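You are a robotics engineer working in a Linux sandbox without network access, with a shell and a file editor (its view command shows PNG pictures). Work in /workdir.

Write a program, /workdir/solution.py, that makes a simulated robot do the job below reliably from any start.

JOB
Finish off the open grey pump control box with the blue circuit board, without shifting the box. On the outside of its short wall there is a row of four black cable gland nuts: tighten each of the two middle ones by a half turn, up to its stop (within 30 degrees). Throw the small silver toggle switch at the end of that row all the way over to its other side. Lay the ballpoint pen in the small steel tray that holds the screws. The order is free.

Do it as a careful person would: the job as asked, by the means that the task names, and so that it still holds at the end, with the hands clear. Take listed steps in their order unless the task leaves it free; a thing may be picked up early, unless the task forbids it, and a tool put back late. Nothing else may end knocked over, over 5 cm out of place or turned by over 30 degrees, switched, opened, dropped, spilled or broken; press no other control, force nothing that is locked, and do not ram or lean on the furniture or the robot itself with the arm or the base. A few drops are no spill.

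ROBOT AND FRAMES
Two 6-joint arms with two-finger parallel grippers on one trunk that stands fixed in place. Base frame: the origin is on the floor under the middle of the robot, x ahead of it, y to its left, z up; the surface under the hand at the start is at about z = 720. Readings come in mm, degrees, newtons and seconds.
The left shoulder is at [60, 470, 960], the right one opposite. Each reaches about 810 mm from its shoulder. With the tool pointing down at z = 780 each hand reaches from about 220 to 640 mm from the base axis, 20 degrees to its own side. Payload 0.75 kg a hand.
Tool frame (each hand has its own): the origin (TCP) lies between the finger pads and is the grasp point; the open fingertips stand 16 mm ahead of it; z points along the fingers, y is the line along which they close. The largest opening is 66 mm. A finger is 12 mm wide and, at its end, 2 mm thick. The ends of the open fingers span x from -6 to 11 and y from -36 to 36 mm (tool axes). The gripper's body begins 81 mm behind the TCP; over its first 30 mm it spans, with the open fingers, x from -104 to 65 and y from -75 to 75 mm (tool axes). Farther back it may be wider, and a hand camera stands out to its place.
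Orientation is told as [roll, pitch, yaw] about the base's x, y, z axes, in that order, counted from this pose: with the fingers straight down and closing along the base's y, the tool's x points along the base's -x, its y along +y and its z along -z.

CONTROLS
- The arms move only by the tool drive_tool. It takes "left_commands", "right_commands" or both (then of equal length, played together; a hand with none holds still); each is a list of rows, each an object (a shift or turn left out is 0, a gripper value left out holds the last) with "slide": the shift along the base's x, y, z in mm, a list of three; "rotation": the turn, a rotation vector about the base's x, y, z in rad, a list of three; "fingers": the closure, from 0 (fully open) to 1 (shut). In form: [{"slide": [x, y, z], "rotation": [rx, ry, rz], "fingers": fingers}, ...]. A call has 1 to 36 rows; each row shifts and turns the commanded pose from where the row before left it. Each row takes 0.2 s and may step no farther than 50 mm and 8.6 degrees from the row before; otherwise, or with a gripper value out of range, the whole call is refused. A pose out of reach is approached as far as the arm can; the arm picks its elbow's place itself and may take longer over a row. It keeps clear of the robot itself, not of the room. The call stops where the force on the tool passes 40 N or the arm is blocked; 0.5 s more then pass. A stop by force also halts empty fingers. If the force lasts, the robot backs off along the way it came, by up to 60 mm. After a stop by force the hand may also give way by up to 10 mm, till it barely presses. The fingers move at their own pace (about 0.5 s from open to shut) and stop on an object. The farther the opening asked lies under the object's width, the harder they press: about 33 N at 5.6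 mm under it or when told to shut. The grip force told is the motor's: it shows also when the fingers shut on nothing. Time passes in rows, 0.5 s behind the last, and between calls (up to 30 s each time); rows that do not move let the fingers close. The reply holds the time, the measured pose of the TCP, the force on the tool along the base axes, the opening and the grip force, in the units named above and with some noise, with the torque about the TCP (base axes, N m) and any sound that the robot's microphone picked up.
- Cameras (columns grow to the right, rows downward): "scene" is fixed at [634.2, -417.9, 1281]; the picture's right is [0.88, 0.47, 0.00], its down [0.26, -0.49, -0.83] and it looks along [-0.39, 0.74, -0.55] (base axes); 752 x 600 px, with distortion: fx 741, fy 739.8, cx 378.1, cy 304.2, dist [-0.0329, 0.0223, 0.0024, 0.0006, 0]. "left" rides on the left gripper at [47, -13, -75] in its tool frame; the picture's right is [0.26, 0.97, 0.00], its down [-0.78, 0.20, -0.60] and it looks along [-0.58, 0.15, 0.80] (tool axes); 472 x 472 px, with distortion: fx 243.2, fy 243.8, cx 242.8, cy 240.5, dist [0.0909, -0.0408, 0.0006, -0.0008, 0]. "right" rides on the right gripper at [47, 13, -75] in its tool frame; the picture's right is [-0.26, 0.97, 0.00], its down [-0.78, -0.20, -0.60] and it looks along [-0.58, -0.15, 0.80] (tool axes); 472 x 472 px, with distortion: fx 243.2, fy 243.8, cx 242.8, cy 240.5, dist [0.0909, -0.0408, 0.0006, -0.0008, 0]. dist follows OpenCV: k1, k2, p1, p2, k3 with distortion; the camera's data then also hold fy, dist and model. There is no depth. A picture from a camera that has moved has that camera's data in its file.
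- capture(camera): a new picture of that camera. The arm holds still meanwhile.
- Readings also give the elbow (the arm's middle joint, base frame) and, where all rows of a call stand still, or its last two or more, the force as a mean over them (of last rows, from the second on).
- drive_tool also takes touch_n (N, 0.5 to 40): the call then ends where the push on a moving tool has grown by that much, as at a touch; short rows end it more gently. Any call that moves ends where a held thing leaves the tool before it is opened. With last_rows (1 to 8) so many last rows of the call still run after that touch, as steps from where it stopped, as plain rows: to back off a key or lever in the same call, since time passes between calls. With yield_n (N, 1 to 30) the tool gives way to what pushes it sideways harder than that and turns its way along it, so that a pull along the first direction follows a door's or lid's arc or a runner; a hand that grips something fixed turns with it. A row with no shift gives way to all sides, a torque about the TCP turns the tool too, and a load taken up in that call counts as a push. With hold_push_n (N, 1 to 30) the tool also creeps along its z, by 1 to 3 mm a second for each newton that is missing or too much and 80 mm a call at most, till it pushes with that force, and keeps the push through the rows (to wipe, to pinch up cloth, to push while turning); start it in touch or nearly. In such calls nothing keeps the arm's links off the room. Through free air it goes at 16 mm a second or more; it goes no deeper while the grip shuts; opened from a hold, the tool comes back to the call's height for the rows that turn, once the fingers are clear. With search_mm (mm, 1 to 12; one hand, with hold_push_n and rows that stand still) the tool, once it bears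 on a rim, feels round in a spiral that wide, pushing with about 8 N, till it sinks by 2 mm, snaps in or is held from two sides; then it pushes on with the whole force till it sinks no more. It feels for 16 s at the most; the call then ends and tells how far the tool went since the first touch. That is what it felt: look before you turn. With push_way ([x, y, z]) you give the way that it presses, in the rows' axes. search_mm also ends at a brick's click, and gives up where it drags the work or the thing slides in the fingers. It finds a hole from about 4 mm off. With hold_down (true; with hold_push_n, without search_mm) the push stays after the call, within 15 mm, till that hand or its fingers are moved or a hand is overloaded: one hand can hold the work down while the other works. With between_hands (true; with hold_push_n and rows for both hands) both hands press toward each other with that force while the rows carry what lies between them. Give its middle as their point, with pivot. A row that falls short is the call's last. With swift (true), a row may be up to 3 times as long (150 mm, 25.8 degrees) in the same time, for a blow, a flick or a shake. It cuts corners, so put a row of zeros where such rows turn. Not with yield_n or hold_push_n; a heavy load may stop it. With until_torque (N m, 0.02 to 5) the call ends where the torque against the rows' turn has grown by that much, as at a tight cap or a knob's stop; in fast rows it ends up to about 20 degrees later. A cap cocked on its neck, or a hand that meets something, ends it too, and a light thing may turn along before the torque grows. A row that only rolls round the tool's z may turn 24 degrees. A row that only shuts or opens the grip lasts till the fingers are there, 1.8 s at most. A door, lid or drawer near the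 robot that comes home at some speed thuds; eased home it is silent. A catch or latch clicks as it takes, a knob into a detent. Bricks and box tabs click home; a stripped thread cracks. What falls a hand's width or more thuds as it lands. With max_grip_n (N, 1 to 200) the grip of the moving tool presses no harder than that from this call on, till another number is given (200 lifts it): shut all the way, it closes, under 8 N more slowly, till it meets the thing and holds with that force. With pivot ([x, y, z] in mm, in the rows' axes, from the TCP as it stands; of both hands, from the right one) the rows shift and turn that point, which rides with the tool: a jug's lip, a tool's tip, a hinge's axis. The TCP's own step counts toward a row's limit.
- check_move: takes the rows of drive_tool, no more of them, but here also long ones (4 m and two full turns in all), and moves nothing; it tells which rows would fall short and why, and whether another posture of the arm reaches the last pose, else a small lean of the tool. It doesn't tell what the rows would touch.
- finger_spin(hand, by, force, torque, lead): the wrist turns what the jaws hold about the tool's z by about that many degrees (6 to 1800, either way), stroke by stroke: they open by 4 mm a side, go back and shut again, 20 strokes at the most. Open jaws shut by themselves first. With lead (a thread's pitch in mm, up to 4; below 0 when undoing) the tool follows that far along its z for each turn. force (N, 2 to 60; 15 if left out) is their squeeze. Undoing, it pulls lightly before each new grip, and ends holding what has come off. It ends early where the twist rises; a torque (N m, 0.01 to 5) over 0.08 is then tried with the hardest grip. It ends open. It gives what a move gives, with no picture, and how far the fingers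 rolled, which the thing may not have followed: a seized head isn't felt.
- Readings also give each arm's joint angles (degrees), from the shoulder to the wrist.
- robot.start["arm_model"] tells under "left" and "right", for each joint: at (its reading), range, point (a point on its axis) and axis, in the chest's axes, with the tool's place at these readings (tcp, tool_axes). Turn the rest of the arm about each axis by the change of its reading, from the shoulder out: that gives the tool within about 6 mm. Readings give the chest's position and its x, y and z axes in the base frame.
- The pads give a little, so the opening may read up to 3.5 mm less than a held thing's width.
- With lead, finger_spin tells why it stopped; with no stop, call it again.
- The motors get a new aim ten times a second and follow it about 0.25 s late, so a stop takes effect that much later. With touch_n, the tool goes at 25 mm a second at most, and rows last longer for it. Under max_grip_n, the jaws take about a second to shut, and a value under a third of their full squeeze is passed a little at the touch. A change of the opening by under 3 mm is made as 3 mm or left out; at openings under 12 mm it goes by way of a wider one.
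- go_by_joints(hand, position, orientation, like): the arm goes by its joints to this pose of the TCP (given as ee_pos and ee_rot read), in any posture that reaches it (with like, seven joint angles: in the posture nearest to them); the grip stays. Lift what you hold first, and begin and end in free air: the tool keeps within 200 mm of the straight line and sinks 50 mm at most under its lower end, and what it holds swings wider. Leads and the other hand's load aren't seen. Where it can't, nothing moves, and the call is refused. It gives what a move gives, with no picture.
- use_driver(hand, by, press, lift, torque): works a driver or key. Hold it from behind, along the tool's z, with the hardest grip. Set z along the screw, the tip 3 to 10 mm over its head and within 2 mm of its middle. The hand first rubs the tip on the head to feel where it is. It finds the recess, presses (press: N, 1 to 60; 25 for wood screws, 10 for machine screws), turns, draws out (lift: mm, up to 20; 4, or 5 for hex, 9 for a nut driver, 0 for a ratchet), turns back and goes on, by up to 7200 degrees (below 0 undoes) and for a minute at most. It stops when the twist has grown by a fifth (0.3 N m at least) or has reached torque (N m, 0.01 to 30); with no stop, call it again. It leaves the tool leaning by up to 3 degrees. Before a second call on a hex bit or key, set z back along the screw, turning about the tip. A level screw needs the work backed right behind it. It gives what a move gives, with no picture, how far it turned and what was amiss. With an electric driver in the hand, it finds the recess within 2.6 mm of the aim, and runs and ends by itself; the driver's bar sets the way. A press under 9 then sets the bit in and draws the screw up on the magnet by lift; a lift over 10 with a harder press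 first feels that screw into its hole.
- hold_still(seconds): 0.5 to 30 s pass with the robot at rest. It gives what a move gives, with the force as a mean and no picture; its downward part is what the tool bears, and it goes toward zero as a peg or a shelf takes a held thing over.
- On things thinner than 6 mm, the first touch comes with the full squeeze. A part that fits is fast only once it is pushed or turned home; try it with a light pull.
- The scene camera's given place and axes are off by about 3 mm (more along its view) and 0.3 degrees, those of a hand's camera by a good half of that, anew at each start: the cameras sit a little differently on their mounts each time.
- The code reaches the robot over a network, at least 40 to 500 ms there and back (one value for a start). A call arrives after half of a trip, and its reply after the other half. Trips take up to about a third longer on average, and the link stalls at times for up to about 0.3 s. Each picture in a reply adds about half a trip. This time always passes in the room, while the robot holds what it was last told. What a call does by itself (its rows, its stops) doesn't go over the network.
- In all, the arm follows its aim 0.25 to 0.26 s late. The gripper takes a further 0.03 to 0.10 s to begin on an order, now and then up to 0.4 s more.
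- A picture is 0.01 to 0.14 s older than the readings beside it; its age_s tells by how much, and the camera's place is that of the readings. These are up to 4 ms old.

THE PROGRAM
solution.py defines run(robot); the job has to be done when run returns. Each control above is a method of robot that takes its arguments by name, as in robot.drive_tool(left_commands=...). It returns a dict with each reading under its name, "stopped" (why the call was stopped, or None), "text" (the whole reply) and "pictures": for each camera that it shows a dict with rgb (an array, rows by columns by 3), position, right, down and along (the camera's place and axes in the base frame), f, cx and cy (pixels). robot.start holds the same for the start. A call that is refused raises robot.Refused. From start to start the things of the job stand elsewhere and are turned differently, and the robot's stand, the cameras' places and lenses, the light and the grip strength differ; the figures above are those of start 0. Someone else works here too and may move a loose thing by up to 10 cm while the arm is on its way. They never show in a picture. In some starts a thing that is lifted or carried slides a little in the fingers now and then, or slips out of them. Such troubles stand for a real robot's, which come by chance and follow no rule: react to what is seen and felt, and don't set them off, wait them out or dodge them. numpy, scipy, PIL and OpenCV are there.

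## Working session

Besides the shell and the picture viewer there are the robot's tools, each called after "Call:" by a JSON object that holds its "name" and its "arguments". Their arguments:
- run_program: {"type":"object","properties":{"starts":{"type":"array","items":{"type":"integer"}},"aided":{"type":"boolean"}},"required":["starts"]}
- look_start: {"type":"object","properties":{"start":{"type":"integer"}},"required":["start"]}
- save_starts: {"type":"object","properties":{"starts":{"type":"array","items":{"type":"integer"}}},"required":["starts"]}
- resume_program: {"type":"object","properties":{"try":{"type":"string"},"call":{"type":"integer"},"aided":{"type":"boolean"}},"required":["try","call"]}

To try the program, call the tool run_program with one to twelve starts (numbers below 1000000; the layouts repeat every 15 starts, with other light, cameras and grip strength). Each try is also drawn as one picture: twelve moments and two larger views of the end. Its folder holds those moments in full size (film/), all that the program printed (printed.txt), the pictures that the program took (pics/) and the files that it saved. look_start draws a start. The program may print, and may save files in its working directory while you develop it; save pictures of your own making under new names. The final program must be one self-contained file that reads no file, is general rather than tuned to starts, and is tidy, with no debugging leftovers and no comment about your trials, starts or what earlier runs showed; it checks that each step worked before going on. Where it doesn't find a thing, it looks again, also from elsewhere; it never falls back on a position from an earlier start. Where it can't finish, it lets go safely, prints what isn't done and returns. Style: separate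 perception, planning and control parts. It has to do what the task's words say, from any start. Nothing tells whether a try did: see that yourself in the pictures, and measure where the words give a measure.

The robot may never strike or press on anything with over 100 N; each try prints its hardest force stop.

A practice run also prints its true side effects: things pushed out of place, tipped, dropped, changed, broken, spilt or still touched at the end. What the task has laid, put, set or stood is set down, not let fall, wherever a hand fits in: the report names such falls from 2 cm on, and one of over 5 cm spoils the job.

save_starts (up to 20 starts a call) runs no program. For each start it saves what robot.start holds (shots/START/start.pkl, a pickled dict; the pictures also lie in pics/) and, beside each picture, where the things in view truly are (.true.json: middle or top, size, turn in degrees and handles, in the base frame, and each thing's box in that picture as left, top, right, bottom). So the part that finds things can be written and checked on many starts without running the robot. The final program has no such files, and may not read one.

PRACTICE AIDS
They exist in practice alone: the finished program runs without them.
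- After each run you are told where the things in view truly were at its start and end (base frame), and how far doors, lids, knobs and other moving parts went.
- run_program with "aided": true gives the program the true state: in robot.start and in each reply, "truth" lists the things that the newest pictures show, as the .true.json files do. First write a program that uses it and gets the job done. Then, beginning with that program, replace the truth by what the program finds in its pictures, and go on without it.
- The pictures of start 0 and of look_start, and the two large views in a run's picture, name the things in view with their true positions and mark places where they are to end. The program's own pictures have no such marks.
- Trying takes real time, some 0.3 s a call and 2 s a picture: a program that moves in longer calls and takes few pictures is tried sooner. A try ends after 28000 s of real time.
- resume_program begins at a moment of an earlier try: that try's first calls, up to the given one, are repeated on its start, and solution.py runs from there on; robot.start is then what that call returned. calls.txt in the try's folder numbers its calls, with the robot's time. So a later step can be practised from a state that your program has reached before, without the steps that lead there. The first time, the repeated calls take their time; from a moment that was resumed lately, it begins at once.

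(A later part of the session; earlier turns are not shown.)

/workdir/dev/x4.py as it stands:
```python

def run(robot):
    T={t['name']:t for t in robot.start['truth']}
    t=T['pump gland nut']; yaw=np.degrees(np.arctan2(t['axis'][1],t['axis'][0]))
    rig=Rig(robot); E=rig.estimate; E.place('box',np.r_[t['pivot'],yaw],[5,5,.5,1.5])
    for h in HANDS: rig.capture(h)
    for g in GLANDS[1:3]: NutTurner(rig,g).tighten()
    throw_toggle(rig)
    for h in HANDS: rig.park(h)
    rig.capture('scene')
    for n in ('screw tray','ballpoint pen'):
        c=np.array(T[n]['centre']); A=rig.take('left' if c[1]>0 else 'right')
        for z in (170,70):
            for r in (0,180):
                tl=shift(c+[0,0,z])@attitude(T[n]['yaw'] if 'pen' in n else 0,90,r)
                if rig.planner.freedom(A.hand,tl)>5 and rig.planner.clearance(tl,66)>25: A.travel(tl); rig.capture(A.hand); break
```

```bash
cd /workdir && wc -l src/*.py dev/hook.py dev/x4.py && cat src/a_geometry.py
```

```text
  186 src/a_geometry.py
  162 src/b_edges.py
  129 src/c_models.py
  111 src/e_estimate.py
  175 src/f_planning.py
  192 src/h_control.py
  129 src/j_job.py
   47 dev/hook.py
   16 dev/x4.py
 1147 total
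"""Finish the pump control box: tighten two gland nuts, throw the toggle, put the pen away.

Parts of this file:
  geometry    poses, arm kinematics and the shapes of the hand and of the things
  perception  outlines fitted to pictures, and a filter that merges them
  planning    choice of hand, views and grips by reach and clearance
  control     moves that allow for joint friction, and moves guided by the hand camera
  job         the three steps, each with its checks

Lengths are in mm.  Angles are in degrees.  A pose is a 4 x 4 matrix.
"""
import functools
import itertools
from collections import namedtuple

import cv2
import numpy as np
from scipy.ndimage import gaussian_filter1d, map_coordinates, median_filter, uniform_filter1d
from scipy.spatial.transform import Rotation


class StepFailed(Exception):
    """A step of the job cannot be finished."""


# ======================================================================================
# Geometry
# ======================================================================================

X_AXIS, Y_AXIS, Z_AXIS = np.eye(3)
HANDS = ("left", "right")
BENCH_Z = 720.0


def unit(v):
    v = np.asarray(v, float)
    return v / (np.linalg.norm(v, axis=-1, keepdims=True) + 1e-12)


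def wrap(angle, period=360.0):
    return (angle + period / 2) % period - period / 2


def shift(vector):
    pose = np.eye(4)
    pose[:3, 3] = vector
    return pose


def turn(rotation_vector):
    pose = np.eye(4)
    pose[:3, :3] = cv2.Rodrigues(np.radians(rotation_vector, dtype=float))[0]
    return pose


def inverse(pose):
    result = np.eye(4)
    result[:3, :3] = pose[:3, :3].T
    result[:3, 3] = -pose[:3, 3] @ pose[:3, :3]
    return result


def apply(pose, points):
    return np.asarray(points, float) @ pose[:3, :3].T + pose[:3, 3]


def nudged(pose, step, centre):
    """The pose turned by step[3:] about centre, then shifted by step[:3]."""
    return shift(centre + step[:3]) @ turn(step[3:]) @ shift(-centre) @ pose


def step_between(pose, other, centre):
    """The step with which nudged() takes pose to other."""
    motion = other @ inverse(pose)
    return np.r_[apply(motion, centre) - centre,
                 Rotation.from_matrix(motion[:3, :3]).as_rotvec(degrees=True)]


def poses_between(start, end, centre, count):
    """Even steps from one pose to another, with the point centre on a straight line."""
    step = step_between(start, end, centre)
    return [nudged(start, step * (k + 1) / count, centre) for k in range(count)]


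class Kinematics:
    """A six-joint arm with a spherical wrist; its sizes come from the robot's arm model."""

    def __init__(self, start, hand):
        model = start["arm_model"][hand]
        chest = np.array(start["chest position"])
        at, points = np.delete(model["at"], 2), np.delete(model["point"], 2, 0) + chest
        self.limits = np.delete(model["range"], 2, 0)
        self.sense = np.sign(model["axis"][0][2])
        self.shoulder = points[1]
        self.upper = np.linalg.norm(points[2] - points[1])
        self.fore = np.linalg.norm(points[4] - points[2])
        self.hand = np.linalg.norm(model["tcp"] + chest - points[4])
        self.crank = np.degrees(np.arccos((points[2] - points[1])[2] / self.upper)) - at[1]

    def _frames(self, q):
        links = (shift(self.shoulder) @ turn(Z_AXIS * self.sense * q[0]),
                 turn(Y_AXIS * (q[1] + self.crank)),
                 shift(Z_AXIS * self.upper) @ turn(Y_AXIS * (q[2] - self.crank)),
                 shift(Z_AXIS * self.fore) @ turn(Z_AXIS * self.sense * q[3]),
                 turn(Y_AXIS * q[4]),
                 turn(Z_AXIS * self.sense * q[5]) @ shift(Z_AXIS * self.hand))
        return np.array(list(itertools.accumulate(links, np.matmul)))

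    def tool(self, q):
        return self._frames(q)[-1]

    def joints(self, tool):
        """Joint angles for a tool pose, elbow up; None beyond the arm's length."""
        wrist = tool[:3, 3] - tool[:3, 2] * self.hand - self.shoulder
        cosine = (wrist @ wrist - self.upper ** 2 - self.fore ** 2) / (2 * self.upper * self.fore)
        if abs(cosine) >= 1:
            return None
        bend, heading = np.arccos(cosine), np.arctan2(wrist[1], wrist[0])
        lean = (np.arctan2(np.hypot(*wrist[:2]), wrist[2])
                - np.arctan2(self.fore * np.sin(bend), self.upper + self.fore * cosine))
        forearm = turn(Z_AXIS * np.degrees(heading)) @ turn(Y_AXIS * np.degrees(lean + bend))
        m = forearm[:3, :3].T @ tool[:3, :3]
        q = np.degrees([self.sense * heading, lean, bend,
                        self.sense * np.arctan2(m[1, 2], m[0, 2]),
                        np.arccos(np.clip(m[2, 2], -1, 1)),
                        self.sense * np.arctan2(m[2, 1], -m[2, 0])])
        return q + [0, -self.crank, self.crank, 0, 0, 0]

    def jacobian(self, q, point=np.zeros(3)):
        """Shift of a point of the tool, and turn of the tool, per degree of each joint."""
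        frames = self._frames(q)
        axes = frames[range(6), :3, [2, 1, 1, 2, 1, 2]]
        axes[[0, 3, 5]] *= self.sense
        return np.c_[np.radians(np.cross(axes, apply(frames[-1], point) - frames[:, :3, 3])), axes].T

    def freedom(self, q):
        """Degrees left to the nearest joint limit, straight elbow or straight wrist."""
        if q is None:
            return -np.inf
        return min(np.min(q - self.limits[:, 0]), np.min(self.limits[:, 1] - q),
                   q[2] - self.crank - 16, q[4] - 8)


# The hand, in the tool frame.  A finger is a wedge that widens from its tip backwards.
FULL_OPENING = 66.0
TIPS = np.array([3.4, 0.0, 16.15])
HAND_BLOCKS = (((-28, 28), (-75, 75), (-103, -81)),     # finger rail
               ((-108, -35), (-22, 22), (-135, -95)),   # bracket
               ((30, 65), (-28, 28), (-100, -72)),      # camera
               ((-40, 40), (-40, 40), (-240, -105)))    # wrist
PLATFORM = ((-400, 175), (-650, 650), (775, 835))       # the robot's top plate, in the base frame


def finger_section(side, opening, back):
    """The four corners of a finger's cross-section, so far back from its tip."""
    return np.array([[x, side * (opening / 2 + y), TIPS[2] - back]
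                     for x in (-1.46 - 0.356 * back, 8.23 + 0.206 * back)
                     for y in (0.097 * back, 2.83 + 0.413 * back)])


# The box.  Origin: on the gland wall, on the axis of the largest gland; x into the box, z up.
Gland = namedtuple("Gland", "name y flange_radius flats hex_end length nose_radius")
GLANDS = (Gland("first gland nut", -30.9, 11.1, 17.2, 17.4, 23.7, 6.5),
          Gland("large middle gland nut", 0.0, 19.15, 31.0, 22.4, 32.1, 10.6),
          Gland("small middle gland nut", 35.8, 15.0, 24.0, 19.5, 27.0, 8.7),
          Gland("last gland nut", 60.6, 10.8, 16.6, 17.0, 22.4, 5.7))
FLANGE_THICKNESS, HEX_START = 4.3, 8.4
GLAND_HEIGHT = 47.0
RIM_Z, RIM_X, RIM_Y, RIM_WIDTH = 31.4, (-1.85, 278.2), (-64.5, 114.5), 5.35
TOGGLE_PIVOT = np.array([-10.5, 78.7, 11.0])
TOGGLE_LENGTH, TOGGLE_RADIUS, TOGGLE_THROW, TOGGLE_BUSH_RADIUS = 22.0, 2.7, 25.0, 9.0
UP, DOWN = 1, -1


def gland_slices(gland):
    """Discs that enclose a gland: from and to how far out of the wall, and how wide."""
    dome = np.linspace(gland.hex_end, gland.length, 4)
    radii = gland.nose_radius + (gland.flats / 2 - gland.nose_radius) * np.array([1.0, 0.9, 0.6])
    return [(0, FLANGE_THICKNESS, gland.flange_radius), (HEX_START, gland.hex_end, 0.577 * gland.flats),
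            *zip(dome, dome[1:], radii)]


def toggle_lever(position):
    """The lever's pose when thrown UP or DOWN; it runs from the pivot along its z."""
    return shift(TOGGLE_PIVOT) @ turn(Y_AXIS * (position * TOGGLE_THROW - 90))
```

```bash
cd /workdir && cat src/b_edges.py src/c_models.py
```

```text
# ======================================================================================
# Perception: outlines in pictures
# ======================================================================================

# Points on the edges of a model, the edges' directions there, and for each point whether the
# picture is known to grow brighter towards the edge's left.
Outline = namedtuple("Outline", "points tangents signed")
Match = namedtuple("Match", "camera information support strain")


def joined(outlines):
    return Outline(*(np.concatenate(part) for part in zip(*outlines)))


def subset(outline, keep):
    return Outline(*(part[keep] for part in outline))


def straight_edge(start, end, count, signed=True):
    return Outline(np.linspace(start, end, count),
                   np.tile(unit(np.subtract(end, start)), (count, 1)), np.full(count, signed))


class Picture:
    """A picture with its lens; one from a hand also keeps the arm's joints and opening."""

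    def __init__(self, name, data, joints=None, opening=None):
        self.name, self.joints, self.opening = name, joints, opening
        self.rgb = np.asarray(data["rgb"], np.float32)
        self.grey = self.rgb.mean(2)
        self.size = np.array(self.grey.shape[::-1])
        self.focal = np.array([data["f"], data.get("fy", data["f"])])
        self.middle = np.array([data["cx"], data["cy"]])
        self.distortion = np.array(data.get("dist", np.zeros(5)), float)
        self.told_pose = shift(data["position"])
        self.told_pose[:3, :3] = Rotation.from_matrix(
            np.column_stack([data["right"], data["down"], data["along"]])).as_matrix()
        self.covered = np.zeros(self.grey.shape, np.uint8)

    def project(self, camera, points):
        local = apply(inverse(camera), points)
        depth = np.maximum(local[..., 2], 1.0)
        x, y = local[..., 0] / depth, local[..., 1] / depth
        k1, k2, p1, p2, k3 = self.distortion
        r2 = np.minimum(x * x + y * y, 2.0)
        gain = 1 + r2 * (k1 + r2 * (k2 + r2 * k3)) + 2 * np.clip(p1 * y + p2 * x, -0.01, 0.01)
        return np.stack([x * gain + p2 * r2, y * gain + p1 * r2], -1) * self.focal + self.middle

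    def ray(self, camera, pixel):
        flat = ((pixel - self.middle) / self.focal).reshape(1, 1, 2)
        flat = cv2.undistortPoints(flat, np.eye(3), self.distortion).ravel()
        return unit(camera[:3, :3] @ np.r_[flat, 1.0])

    def shows(self, pixels):
        inside = np.all((pixels > 3) & (pixels < self.size - 4), axis=-1)
        at = np.clip(pixels, 0, self.size - 1).round().astype(int)
        return inside & (self.covered[at[..., 1], at[..., 0]] == 0)

    def cover(self, camera, corners):
        """Leave out what a convex body hides."""
        hull = cv2.convexHull(self.project(camera, corners).round().astype(np.int32))
        cv2.fillConvexPoly(self.covered, hull, 1)
        cv2.polylines(self.covered, [hull], True, 1, 7)

    def cover_fingers(self, mount):
        self.covered[:] = 0
        for side in (-1, 1):
            sections = [finger_section(side, self.opening, back) for back in (0, 25, 55, 62, 76)]
            self.cover(mount, np.vstack(sections[:3]))
            self.cover(mount, np.vstack(sections[2:] + [sections[3] + [6, 0, 0],
                                                        sections[4] + [8, 0, 0]]))

    def brightness(self, pixels):
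        return map_coordinates(self.grey, [pixels[..., 1], pixels[..., 0]], order=1, mode="nearest")

    def edge_frames(self, camera, outline):
        """Where the outline's points lie in the picture, and the edges' normals there."""
        pixels = self.project(camera, outline.points)
        along = unit(self.project(camera, outline.points + 0.1 * outline.tangents) - pixels)
        return pixels, np.c_[along[:, 1], -along[:, 0]]

    def find_edges(self, camera, outline, reach):
        """The nearest clear edge across each point of the outline: place, normal and weight."""
        pixels, normals = self.edge_frames(camera, outline)
        steps = np.arange(-reach - 1, reach + 1.01, 0.25)
        across = pixels[:, None] + normals[:, None] * steps[:, None]
        along = np.c_[-normals[:, 1], normals[:, 0]][:, None]
        profile = np.mean([self.brightness(across + k * along) for k in (-1, 0, 1)], axis=0)
        slope = 4 * gaussian_filter1d(profile, 3, axis=1, order=1, mode="nearest")
        slope = np.where(outline.signed[:, None], slope, np.abs(slope))
        peak = (slope >= np.roll(slope, 1, 1)) & (slope >= np.roll(slope, -1, 1))
        peak[:, :3] = peak[:, -3:] = False
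        contrast = peak * slope / (gaussian_filter1d(profile, 4, axis=1) + 10)
        best = np.argmax(np.minimum(contrast, 0.12) * np.exp(-0.5 * (steps / reach) ** 2), axis=1)
        weight = np.clip((contrast[np.arange(len(best)), best] - 0.02) / 0.05, 0, 1)
        found = pixels + normals * steps[best, None]
        return found, normals, weight * self.shows(pixels) * self.shows(found)


def fit_outline(picture, model, centre, expected, spread, guess, reaches):
    """Move the camera, in the model's frame, until the model's outline lies on edges.

    expected and spread are the camera's pose and its covariance (of a step about centre) as
    known without this picture; guess is the pose to begin with.
    """
    stiffness = np.linalg.inv(spread)
    step = step_between(expected, guess, centre)
    for reach in reaches:
        outline = model(picture, nudged(expected, step, centre))
        found, normals, weight = picture.find_edges(nudged(expected, step, centre), outline, reach)

        def misses(trial):
            pixels = picture.project(nudged(expected, trial, centre), outline.points)
            return np.sum((pixels - found) * normals, axis=1)

        for _ in range(3):
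            miss = misses(step)
            slopes = np.column_stack([misses(step + 0.01 * e) - miss for e in np.eye(6)]) / 0.01
            trust = 0.4 * weight / (1 + (miss / max(0.6, reach / 3)) ** 2)
            information = slopes.T @ (slopes * trust[:, None])
            step = step - np.linalg.solve(information + stiffness,
                                          slopes.T @ (trust * miss) + stiffness @ step)
    camera = nudged(expected, step, centre)
    shown = picture.shows(picture.project(camera, outline.points)).sum()
    support = np.sum(weight * np.exp(-0.5 * misses(step) ** 2)) / max(shown, 0.4 * len(weight))
    return Match(camera, information, support, step @ stiffness @ step)


def likely_cameras(picture, model, centre, expected, spread, count):
    """Coarse search over the camera's aim, roll and distance: the best few poses."""
    sight = centre - expected[:3, 3]
    distance, way = np.linalg.norm(sight), unit(sight)
    scale = picture.focal[0] / distance
    span = int(np.clip(1.6 * scale * np.sqrt(np.linalg.eigvalsh(spread[:3, :3])[-1]), 5, 50))
    rolls = int(min(3 * np.sqrt(way @ spread[3:, 3:] @ way) / 2, 7))
    depths = int(min(3 * np.sqrt(way @ spread[:3, :3] @ way) / distance / 0.035, 7))

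    down, right = np.gradient(cv2.GaussianBlur(np.log(picture.grey + 10), (0, 0), 2))
    usable = (1 - cv2.dilate(picture.covered, np.ones((5, 5)))) / (np.hypot(right, down) + 0.03)
    right, down = (np.pad(g * usable, 4 * span) for g in (right, down))
    outline = model(picture, expected)
    outline = subset(outline, np.flatnonzero(outline.signed)[::max(1, outline.signed.sum() // 110)])

    ranked = []
    for roll, depth in itertools.product(range(-rolls, rolls + 1), range(-depths, depths + 1)):
        camera = nudged(expected, np.r_[0.035 * depth * sight, 2 * roll * way], centre)
        pixels, normals = picture.edge_frames(camera, outline)
        votes = np.zeros((2 * span + 1, 2 * span + 1), np.float32)
        for (u, v), (nu, nv) in zip(pixels.round().astype(int) + 2 * span, normals):
            if 0 <= u < picture.size[0] + 4 * span and 0 <= v < picture.size[1] + 4 * span:
                window = np.s_[v:v + 4 * span + 1:2, u:u + 4 * span + 1:2]
                votes += right[window] * nu + down[window] * nv
        _, score, _, place = cv2.minMaxLoc(votes)
        ranked.append((score, camera, 2 * (np.array(place) - span)))
    ranked.sort(key=lambda entry: -entry[0])
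    cameras = []
    for _, camera, offset in ranked[:count]:
        seen = picture.ray(camera, picture.project(camera, centre) + offset)
        cameras.append(nudged(camera, np.r_[0, 0, 0, np.degrees(np.cross(seen, way))], camera[:3, 3]))
    return cameras


# ======================================================================================
# Perception: the fingers and the box
# ======================================================================================

GLAND_ROW = np.array([-12.0, 20.0, 0.0])


def finger_outline(picture, _camera):
    edges = []
    for side in (-1, 1):
        def corner(back, index):
            return finger_section(side, picture.opening, back)[index]

        for start, end, count in ((corner(0, 0) + 2 * X_AXIS, corner(0, 2) - 2 * X_AXIS, 12),
                                  (corner(50, 0), corner(3, 0), 28),
                                  (corner(2, 3), corner(24, 3), 24)):
            edges.append(straight_edge(*(start, end)[::side], count))
    return joined(edges)


def ring(gland, out, radius, angles):
    """Points round a gland's axis, so far out from the wall; angles run clockwise from the top."""
    angles = np.radians(angles)
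    return np.c_[np.full(len(angles), -out), gland.y - radius * np.sin(angles), radius * np.cos(angles)]


def gland_bodies(gland, flat_angle):
    """Flange, nut and dome as convex sets of corners; a nut of unknown angle is taken as round."""
    sixths, circle = np.arange(0, 360, 60), np.arange(0, 360, 10)
    radius = gland.flats / 2
    nut = (radius * 1.04, circle) if flat_angle is None else (radius * 1.155, sixths + flat_angle + 30)
    bends = np.radians(np.linspace(0, 90, 6))
    return [np.vstack([ring(gland, out, gland.flange_radius, sixths) for out in (0, FLANGE_THICKNESS)]),
            np.vstack([ring(gland, out, *nut) for out in (HEX_START, gland.hex_end)]),
            np.vstack([ring(gland, gland.hex_end + (gland.length - gland.hex_end) * np.sin(bend),
                            gland.nose_radius + (radius - 0.4 - gland.nose_radius) * np.cos(bend),
                            circle) for bend in bends])]


def silhouettes(picture, camera, groups):
    """For groups of convex bodies, the part of each body's silhouette that stands free."""
    bodies = [(number, body) for number, group in enumerate(groups) for body in group]
    hulls = []
    for _, body in bodies:
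        pixels = picture.project(camera, body)
        order = cv2.convexHull(pixels.astype(np.float32), returnPoints=False).ravel()
        sides = np.roll(pixels[order], -1, 0) - pixels[order]
        hulls.append((body[order], pixels[order], sides, unit(np.c_[sides[:, 1], -sides[:, 0]])))
    outlines = []
    for own, (corners, pixels, sides, _) in enumerate(hulls):
        lengths = np.linalg.norm(sides, axis=1)
        marks = np.r_[0, np.cumsum(lengths)]
        stops = np.arange(1, marks[-1], max(2.5, marks[-1] / 200))
        k = np.searchsorted(marks, stops) - 1
        part = ((stops - marks[k]) / lengths[k])[:, None]
        places, free = pixels[k] + sides[k] * part, np.ones(len(k), bool)
        for other, (_, rim, _, normals) in enumerate(hulls):
            if other != own:
                gap = 0 if bodies[other][0] == bodies[own][0] else 2.5
                free &= np.max(places @ normals.T - np.sum(rim * normals, axis=1), axis=1) > gap
        runs = (np.roll(corners, -1, 0) - corners)[k]
        outlines.append(subset(Outline(corners[k] + runs * part, unit(runs), np.ones(len(k), bool)), free))
    return outlines


def in_sight(eye, points, glands):
    """Which of the points none of these glands hides from the eye."""
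    free = np.ones(points.shape[:-1], bool)
    for gland in glands:
        for start, end, radius in gland_slices(gland):
            for out in (start, end):
                part = (-out - eye[0]) / (points[..., 0] - eye[0])
                passing = eye + (points - eye) * part[..., None]
                free &= (part > 1) | (np.hypot(passing[..., 1] - gland.y, passing[..., 2]) > radius + 1)
    return free


def wall_outline(eye):
    """The edges of the box's shell that the glands do not hide from the eye."""
    top = RIM_X[0] + (RIM_WIDTH if eye[2] > RIM_Z else 0)
    edges = [straight_edge([3.8, 95, -29.7], [3.8, -45, -29.7], 36),
             straight_edge([top, -40, RIM_Z], [top, 90, RIM_Z], 36)]
    if eye[2] > RIM_Z + 10:
        edges.append(straight_edge([RIM_X[1], -45, RIM_Z], [RIM_X[1], 95, RIM_Z], 20, False))
        edges += [straight_edge([20, y, RIM_Z], [255, y, RIM_Z], 15, False) for y in RIM_Y]
    outline = joined(edges)
    return subset(outline, in_sight(eye, outline.points, GLANDS))


def box_model(flat_angles):
    """The outline of the box, given the angles of those nuts that are known."""
    groups = [gland_bodies(gland, flat_angles.get(gland)) for gland in GLANDS]

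    def outline(picture, camera):
        return joined(silhouettes(picture, camera, groups) + [wall_outline(camera[:3, 3])])
    return outline



def nut_angle(picture, camera, gland):
    """The direction of a nut's flats, modulo 60, or None if the picture does not tell.

    Each flat is even in brightness and in ribbing, so the right angle explains most of the
    variation round the nut.
    """
    eye = camera[:3, 3]
    around = np.degrees(np.arctan2(gland.y - eye[1], eye[2])) + np.arange(-62, 62, 0.5)
    outs = np.linspace(HEX_START + 2.5, gland.hex_end - 3.5, 8)
    others = [other for other in GLANDS if other != gland]
    band = np.array([ring(gland, out, 0.53 * gland.flats, around) for out in outs])
    seen = np.all(in_sight(eye, band, others) & picture.shows(picture.project(camera, band)), axis=0)
    if seen.sum() < 130 or np.hypot(eye[1] - gland.y, eye[2]) < -0.4 * (eye[0] + HEX_START):
        return None
    angles, costs = np.arange(60), []
    for angle in angles:
        off_flat = wrap(around - angle, 60)
        radii = gland.flats / 2 / np.cos(np.radians(off_flat))
        surface = np.array([ring(gland, out, radii, around) for out in outs])
        profile = np.median(np.log(picture.brightness(picture.project(camera, surface)) + 5), axis=0)
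        level = median_filter(uniform_filter1d(profile, 5), 21)
        ribbing = median_filter(np.abs(profile - uniform_filter1d(profile, 11)), 31)
        features = np.c_[level, 5 * ribbing][seen]
        flats = np.round((around - angle)[seen] / 60)
        costs.append(sum(np.abs(features[flats == k] - np.median(features[flats == k], axis=0)).sum()
                         for k in np.unique(flats)))
    best = np.argmin(costs)
    rival = np.min(np.array(costs)[np.abs(wrap(angles - best, 60)) >= 12])
    return best if costs[best] < 0.8 * rival else None
```

```bash
cd /workdir && cat src/e_estimate.py src/f_planning.py
```

```text
# ======================================================================================
# Perception: one estimate of the arms' errors and the things' places
# ======================================================================================

class Estimate:
    """A Kalman filter over the arms' reading errors, the scene camera and the things.

    Per arm it keeps six joint offsets and a small free error of the tool; per thing x, y, z
    and yaw.  Each fitted outline ties a camera to a thing.
    """

    ARM_SPREAD = [1.0, 1.5, 2.0, 3.0, 3.0, 3.0, 1.5, 1.5, 1.5, 0.4, 0.4, 0.4]

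    def __init__(self, kinematics):
        self.kinematics = kinematics
        self.slots = {"left": np.arange(0, 12), "right": np.arange(12, 24), "scene": np.arange(24, 30),
                      "box": np.arange(30, 34), "tray": np.arange(34, 38), "pen": np.arange(38, 42)}
        self.state = np.zeros(42)
        self.covariance = np.diag(np.square(self.ARM_SPREAD * 2 + [4, 4, 4, 0.4, 0.4, 0.4] + [1] * 12))
        self.found = set()
        self.mounts = {}
        self.last_joints = {}

    def place(self, thing, values, spread):
        """Start afresh with a thing's place."""
        slots = self.slots[thing]
        self.found.add(thing)
        self.state[slots] = values
        self.covariance[slots, :] = self.covariance[:, slots] = 0
        self.covariance[slots, slots] = np.square(spread)

    def loosen(self, name, spread):
        self.covariance[self.slots[name], self.slots[name]] += np.square(spread)

    def note_posture(self, hand, joints):
        """An arm's errors drift as its posture changes."""
        travel = np.linalg.norm(joints - self.last_joints.get(hand, joints))
        self.last_joints[hand] = joints
        drift = np.sqrt(0.02 + travel / 60)
        self.loosen(hand, np.r_[drift * np.array([0.1, 0.1, 0.15, 0.6, 0.5, 0.5]),
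                                np.full(3, 0.4 + 0.6 * drift), np.full(3, 0.1)])

    def pose(self, thing, state=None):
        values = (self.state if state is None else state)[self.slots[thing]]
        return shift(values[:3]) @ turn(Z_AXIS * values[3])

    def tool(self, hand, joints, state=None):
        """Where the tool truly is when the joints read so."""
        errors = (self.state if state is None else state)[self.slots[hand]]
        tool = self.kinematics[hand].tool(joints + errors[:6])
        return nudged(tool, errors[6:], tool[:3, 3])

    def joints(self, hand, tool):
        """What the joints must read for the tool truly to be there; None if out of reach."""
        errors = self.state[self.slots[hand]]
        joints = self.kinematics[hand].joints(nudged(tool, -errors[6:], tool[:3, 3]))
        return None if joints is None else joints - errors[:6]

    def camera(self, picture, thing=None, state=None):
        """The pose of a picture's camera, in the base frame or in that of a thing."""
        state = self.state if state is None else state
        if picture.name == "scene":
            camera = nudged(picture.told_pose, state[self.slots["scene"]], picture.told_pose[:3, 3])
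        else:
            camera = self.tool(picture.name, picture.joints, state) @ self.mounts[picture.name]
        return camera if thing is None else inverse(self.pose(thing, state)) @ camera

    def _slopes(self, picture, thing, centre, state):
        camera = self.camera(picture, thing, state)
        slopes = np.zeros((6, len(state)))
        for slot in np.r_[self.slots[picture.name], self.slots[thing]]:
            trial = state.copy()
            trial[slot] += 0.01
            slopes[:, slot] = step_between(camera, self.camera(picture, thing, trial), centre) / 0.01
        return camera, slopes

    def expect(self, picture, thing, centre):
        """The camera's pose in the thing's frame, with its covariance."""
        camera, slopes = self._slopes(picture, thing, centre, self.state)
        return camera, slopes @ self.covariance @ slopes.T

    def absorb(self, picture, thing, centre, match):
        """Take over a match that was fitted against expect()."""
        state = self.state
        for _ in range(4):
            camera, slopes = self._slopes(picture, thing, centre, state)
            spread = slopes @ self.covariance @ slopes.T
            gain = self.covariance @ slopes.T @ np.linalg.inv(spread)
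            state = self.state + gain @ (step_between(camera, match.camera, centre)
                                         + slopes @ (state - self.state))
        remaining = np.linalg.inv(np.linalg.inv(spread) + match.information)
        self.covariance = self.covariance - gain @ (spread - remaining) @ gain.T
        self.covariance = (self.covariance + self.covariance.T) / 2
        self.state = state


def best_match(picture, model, centre, expected, spread):
    """Fit from the expected pose and from the likeliest others; keep the best supported."""
    guesses = [expected] + likely_cameras(picture, model, centre, expected, spread, 5)
    matches = [fit_outline(picture, model, centre, expected, spread, guess, (5, 3, 2, 2))
               for guess in guesses]
    return max(matches, key=lambda match: match.support - 0.002 * match.strain)


def find_mount(picture, told_tool):
    """How the hand camera sits on the tool, from the outline of the open fingers."""
    told = inverse(told_tool) @ picture.told_pose
    spread = np.diag(np.square([2.5, 2.5, 2.5, 0.3, 0.3, 0.3]))
    return best_match(picture, finger_outline, TIPS, told, spread)



# ======================================================================================
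# Planning
# ======================================================================================

CLUTTER_HEIGHT = 16.0   # of the flat things on the bench, which the hand's body must pass over
JOINT_RESERVE = 2.0
SIDE_ROLL = {"left": 90, "right": -90}   # fingers one above the other, camera on the arm's own side

Strokes = namedtuple("Strokes", "merit gland attitude first last")
Push = namedtuple("Push", "merit start end")


def attitude(heading, dip, roll):
    """A tool that points along heading and dips by dip; with roll 0 its camera is underneath."""
    return turn(Z_AXIS * heading) @ turn(Y_AXIS * (90 + dip)) @ turn(Z_AXIS * roll)


@functools.lru_cache(maxsize=None)
def hand_points(opening):
    """Points on the fingers and on the hand's body, in the tool frame."""
    corners = np.array([finger_section(side, opening, back)[[0, 1, 3, 2]]
                        for side in (-1, 1) for back in (*range(0, 30, 2), 35, 45, 55)])
    fingers = np.linspace(corners, np.roll(corners, 1, axis=1), 4, endpoint=False).reshape(-1, 3)
    body = [point for block in HAND_BLOCKS
            for point in itertools.product(*(np.linspace(*span, 3) for span in block))]
    return fingers, np.array(body)


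def _outside(excess):
    return (np.linalg.norm(np.maximum(excess, 0), axis=-1) + np.minimum(excess.max(-1), 0)).min()


def gap_to_block(points, block):
    low, high = np.transpose(block)
    return _outside(np.maximum(low - points, points - high))


def gap_to_rod(points, pose, discs):
    """Distance to discs (from, to, radius) on a pose's z axis."""
    local = apply(inverse(pose), points)
    along, radial = local[:, 2:], np.hypot(local[:, :1], local[:, 1:2])
    start, end, radius = np.transpose(discs)
    return _outside(np.stack([np.maximum(start - along, along - end), radial - radius], axis=-1))


def gap_to_lever(points, position):
    return gap_to_rod(points, toggle_lever(position), [(0, TOGGLE_LENGTH - 1, TOGGLE_RADIUS)])


def nut_grip(gland, upright, angle):
    """The tool, in the box's frame, on the flat that faces angle (clockwise from the top).

    Only the roll differs from the upright attitude, so the hand drives the nut like a
    universal joint while the rest of the arm stands still.
    """
    pointing = upright[:3, 2]
    across = unit(np.cross(turn(X_AXIS * angle)[:3, 2], pointing))
    across *= np.sign(across @ upright[:3, 0])
    out = HEX_START + 2.8 + (gland.flats / 2 + 0.7) * np.hypot(*pointing[1:])
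    pose = shift([-out, gland.y, 0])
    pose[:3, :3] = np.column_stack([across, np.cross(pointing, across), pointing])
    return pose @ shift(-TIPS)


def nut_opening(gland):
    return 1.3 * gland.flats + 9


class Planner:
    """Chooses poses and routes that an arm reaches and that keep the hand off the things."""

    def __init__(self, estimate):
        self.estimate = estimate

    def freedom(self, hand, tool):
        return self.estimate.kinematics[hand].freedom(self.estimate.joints(hand, tool))

    def clearance(self, tool, opening, touched=None):
        """The hand's least distance from everything but the thing it is meant to touch."""
        fingers, body = (apply(tool, points) for points in hand_points(round(opening)))
        points = np.vstack([fingers, body])
        gaps = [body[:, 2].min() - BENCH_Z - CLUTTER_HEIGHT, gap_to_block(points, PLATFORM)]
        if touched != "bench":
            gaps.append(fingers[:, 2].min() - BENCH_Z)
        if "box" in self.estimate.found:
            points = apply(inverse(self.estimate.pose("box")), points)
            gaps.append(gap_to_block(points, ((0, RIM_X[1]), RIM_Y, (-GLAND_HEIGHT, RIM_Z))))
            gaps.append(gap_to_rod(points, toggle_lever(0), [(TOGGLE_PIVOT[0], 0, TOGGLE_BUSH_RADIUS)]))
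            gaps += [gap_to_rod(points, shift(Y_AXIS * gland.y) @ turn(Y_AXIS * -90), gland_slices(gland))
                     for gland in GLANDS if gland != touched]
            if touched != "toggle":
                gaps += [gap_to_lever(points, position) for position in (UP, DOWN)]
        return min(gaps)

    def route(self, hand, start, tool, opening):
        """Postures between which the arm can swing safely, the last of them at the tool pose."""
        estimate = self.estimate
        here = estimate.tool(hand, start)
        room = min(40, *(0.8 * self.clearance(end, opening) - 1 for end in (here, tool)))
        for lifts in ((0, 0), (0, 50), (50, 0), (50, 50), (0, 110), (110, 0), (110, 110), (180, 180)):
            stations = [shift(Z_AXIS * lift) @ end for lift, end in zip(lifts, (here, tool)) if lift]
            if any(self.freedom(hand, station) < JOINT_RESERVE / 2 for station in stations + [tool]):
                continue
            postures = [estimate.joints(hand, station) for station in stations + [tool]]
            if all(self.clearance(estimate.tool(hand, joints), opening) >= room
                   for a, b in zip([start] + postures, postures) for joints in np.linspace(a, b, 25)):
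                return postures
        raise StepFailed(f"the {hand} arm has no clear way")

    def wall_view(self, hand, point, distance, dip):
        """A tool pose that points at a point of the box's gland wall, as squarely as the reach allows."""
        box, views = self.estimate.pose("box"), []
        for heading in range(-60, 61, 5):
            tool = box @ shift(point) @ attitude(heading, dip, SIDE_ROLL[hand]) @ shift(-distance * Z_AXIS)
            freedom = self.freedom(hand, tool)
            if freedom > 2 * JOINT_RESERVE and self.clearance(tool, FULL_OPENING) > 12:
                views.append((3 * min(freedom, 12) + 0.2 * freedom - abs(heading), tool))
        if not views:
            raise StepFailed(f"the {hand} hand gets no view of the gland wall")
        return max(views, key=lambda view: view[0])[1]

    def strokes(self, hand, gland):
        """The attitude and range of roll in which the hand can turn a nut; None if there is none."""
        box, best = self.estimate.pose("box"), None

        def usable(upright, angle):
            tool = box @ nut_grip(gland, upright, angle)
            return (self.freedom(hand, tool) > JOINT_RESERVE
                    and min(self.clearance(tool, opening, gland)
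                            for opening in (gland.flats + 2, nut_opening(gland))) > 3.2)

        for heading, dip in itertools.product(sorted(range(-36, 37, 2), key=abs), (28, 31)):
            slant = abs(heading) + 0.7 * (dip - 28)
            upright = attitude(heading, dip, SIDE_ROLL[hand])
            middle = 0.3 * heading
            if (best and best.merit >= 64 + 12 - slant) or not usable(upright, middle):
                continue
            ends = []
            for step in (-2, 2):
                angle = middle
                while abs(angle + step) <= 42 and usable(upright, angle + step):
                    angle += step
                ends.append(angle)
            freedom = min(self.freedom(hand, box @ nut_grip(gland, upright, angle)) for angle in ends)
            merit = min(ends[1] - ends[0], 64) + 2 * min(freedom, 6) - slant
            if ends[1] - ends[0] >= 30 and (best is None or merit > best.merit):
                half = min(33, (ends[1] - ends[0]) / 2)
                middle = np.clip(heading / 2, ends[0] + half, ends[1] - half)
                best = Strokes(merit, gland, upright, middle - half, middle + half)
        return best

    def toggle_push(self, hand, position):
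        """An upright stroke of the shut fingers that throws the lever out of its position."""
        box, best = self.estimate.pose("box"), None
        contact = apply(toggle_lever(position), Z_AXIS * (TOGGLE_LENGTH - 3))
        for heading, dip in itertools.product(sorted(range(-70, 71, 5), key=abs), (28, 36, 44)):
            slant = 0.5 * abs(heading) + 0.7 * (dip - 28)
            if best and best.merit >= 16 - slant:
                continue
            level = shift(contact) @ attitude(heading, dip, SIDE_ROLL[hand]) @ shift(5 * Z_AXIS - TIPS)
            if self.freedom(hand, box @ level) < JOINT_RESERVE:
                continue
            path = [shift(Z_AXIS * position * height) @ level for height in np.arange(22, -22, -0.5)]
            fingers = [apply(tool, hand_points(0)[0]) for tool in path]
            first = next(k for k, points in enumerate(fingers) if gap_to_lever(points, position) < 6)
            last = next(k for k, points in enumerate(fingers) if gap_to_lever(points, -position) < 0)
            tools = [box @ tool for tool in path[first:last + 8:4]]
            freedom = min(self.freedom(hand, tool) for tool in tools)
            if freedom > JOINT_RESERVE and min(self.clearance(tool, 0, "toggle") for tool in tools) > 2.5:
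                merit = 2 * min(freedom, 8) - slant
                if best is None or merit > best.merit:
                    best = Push(merit, path[first], path[last])
        return best
```

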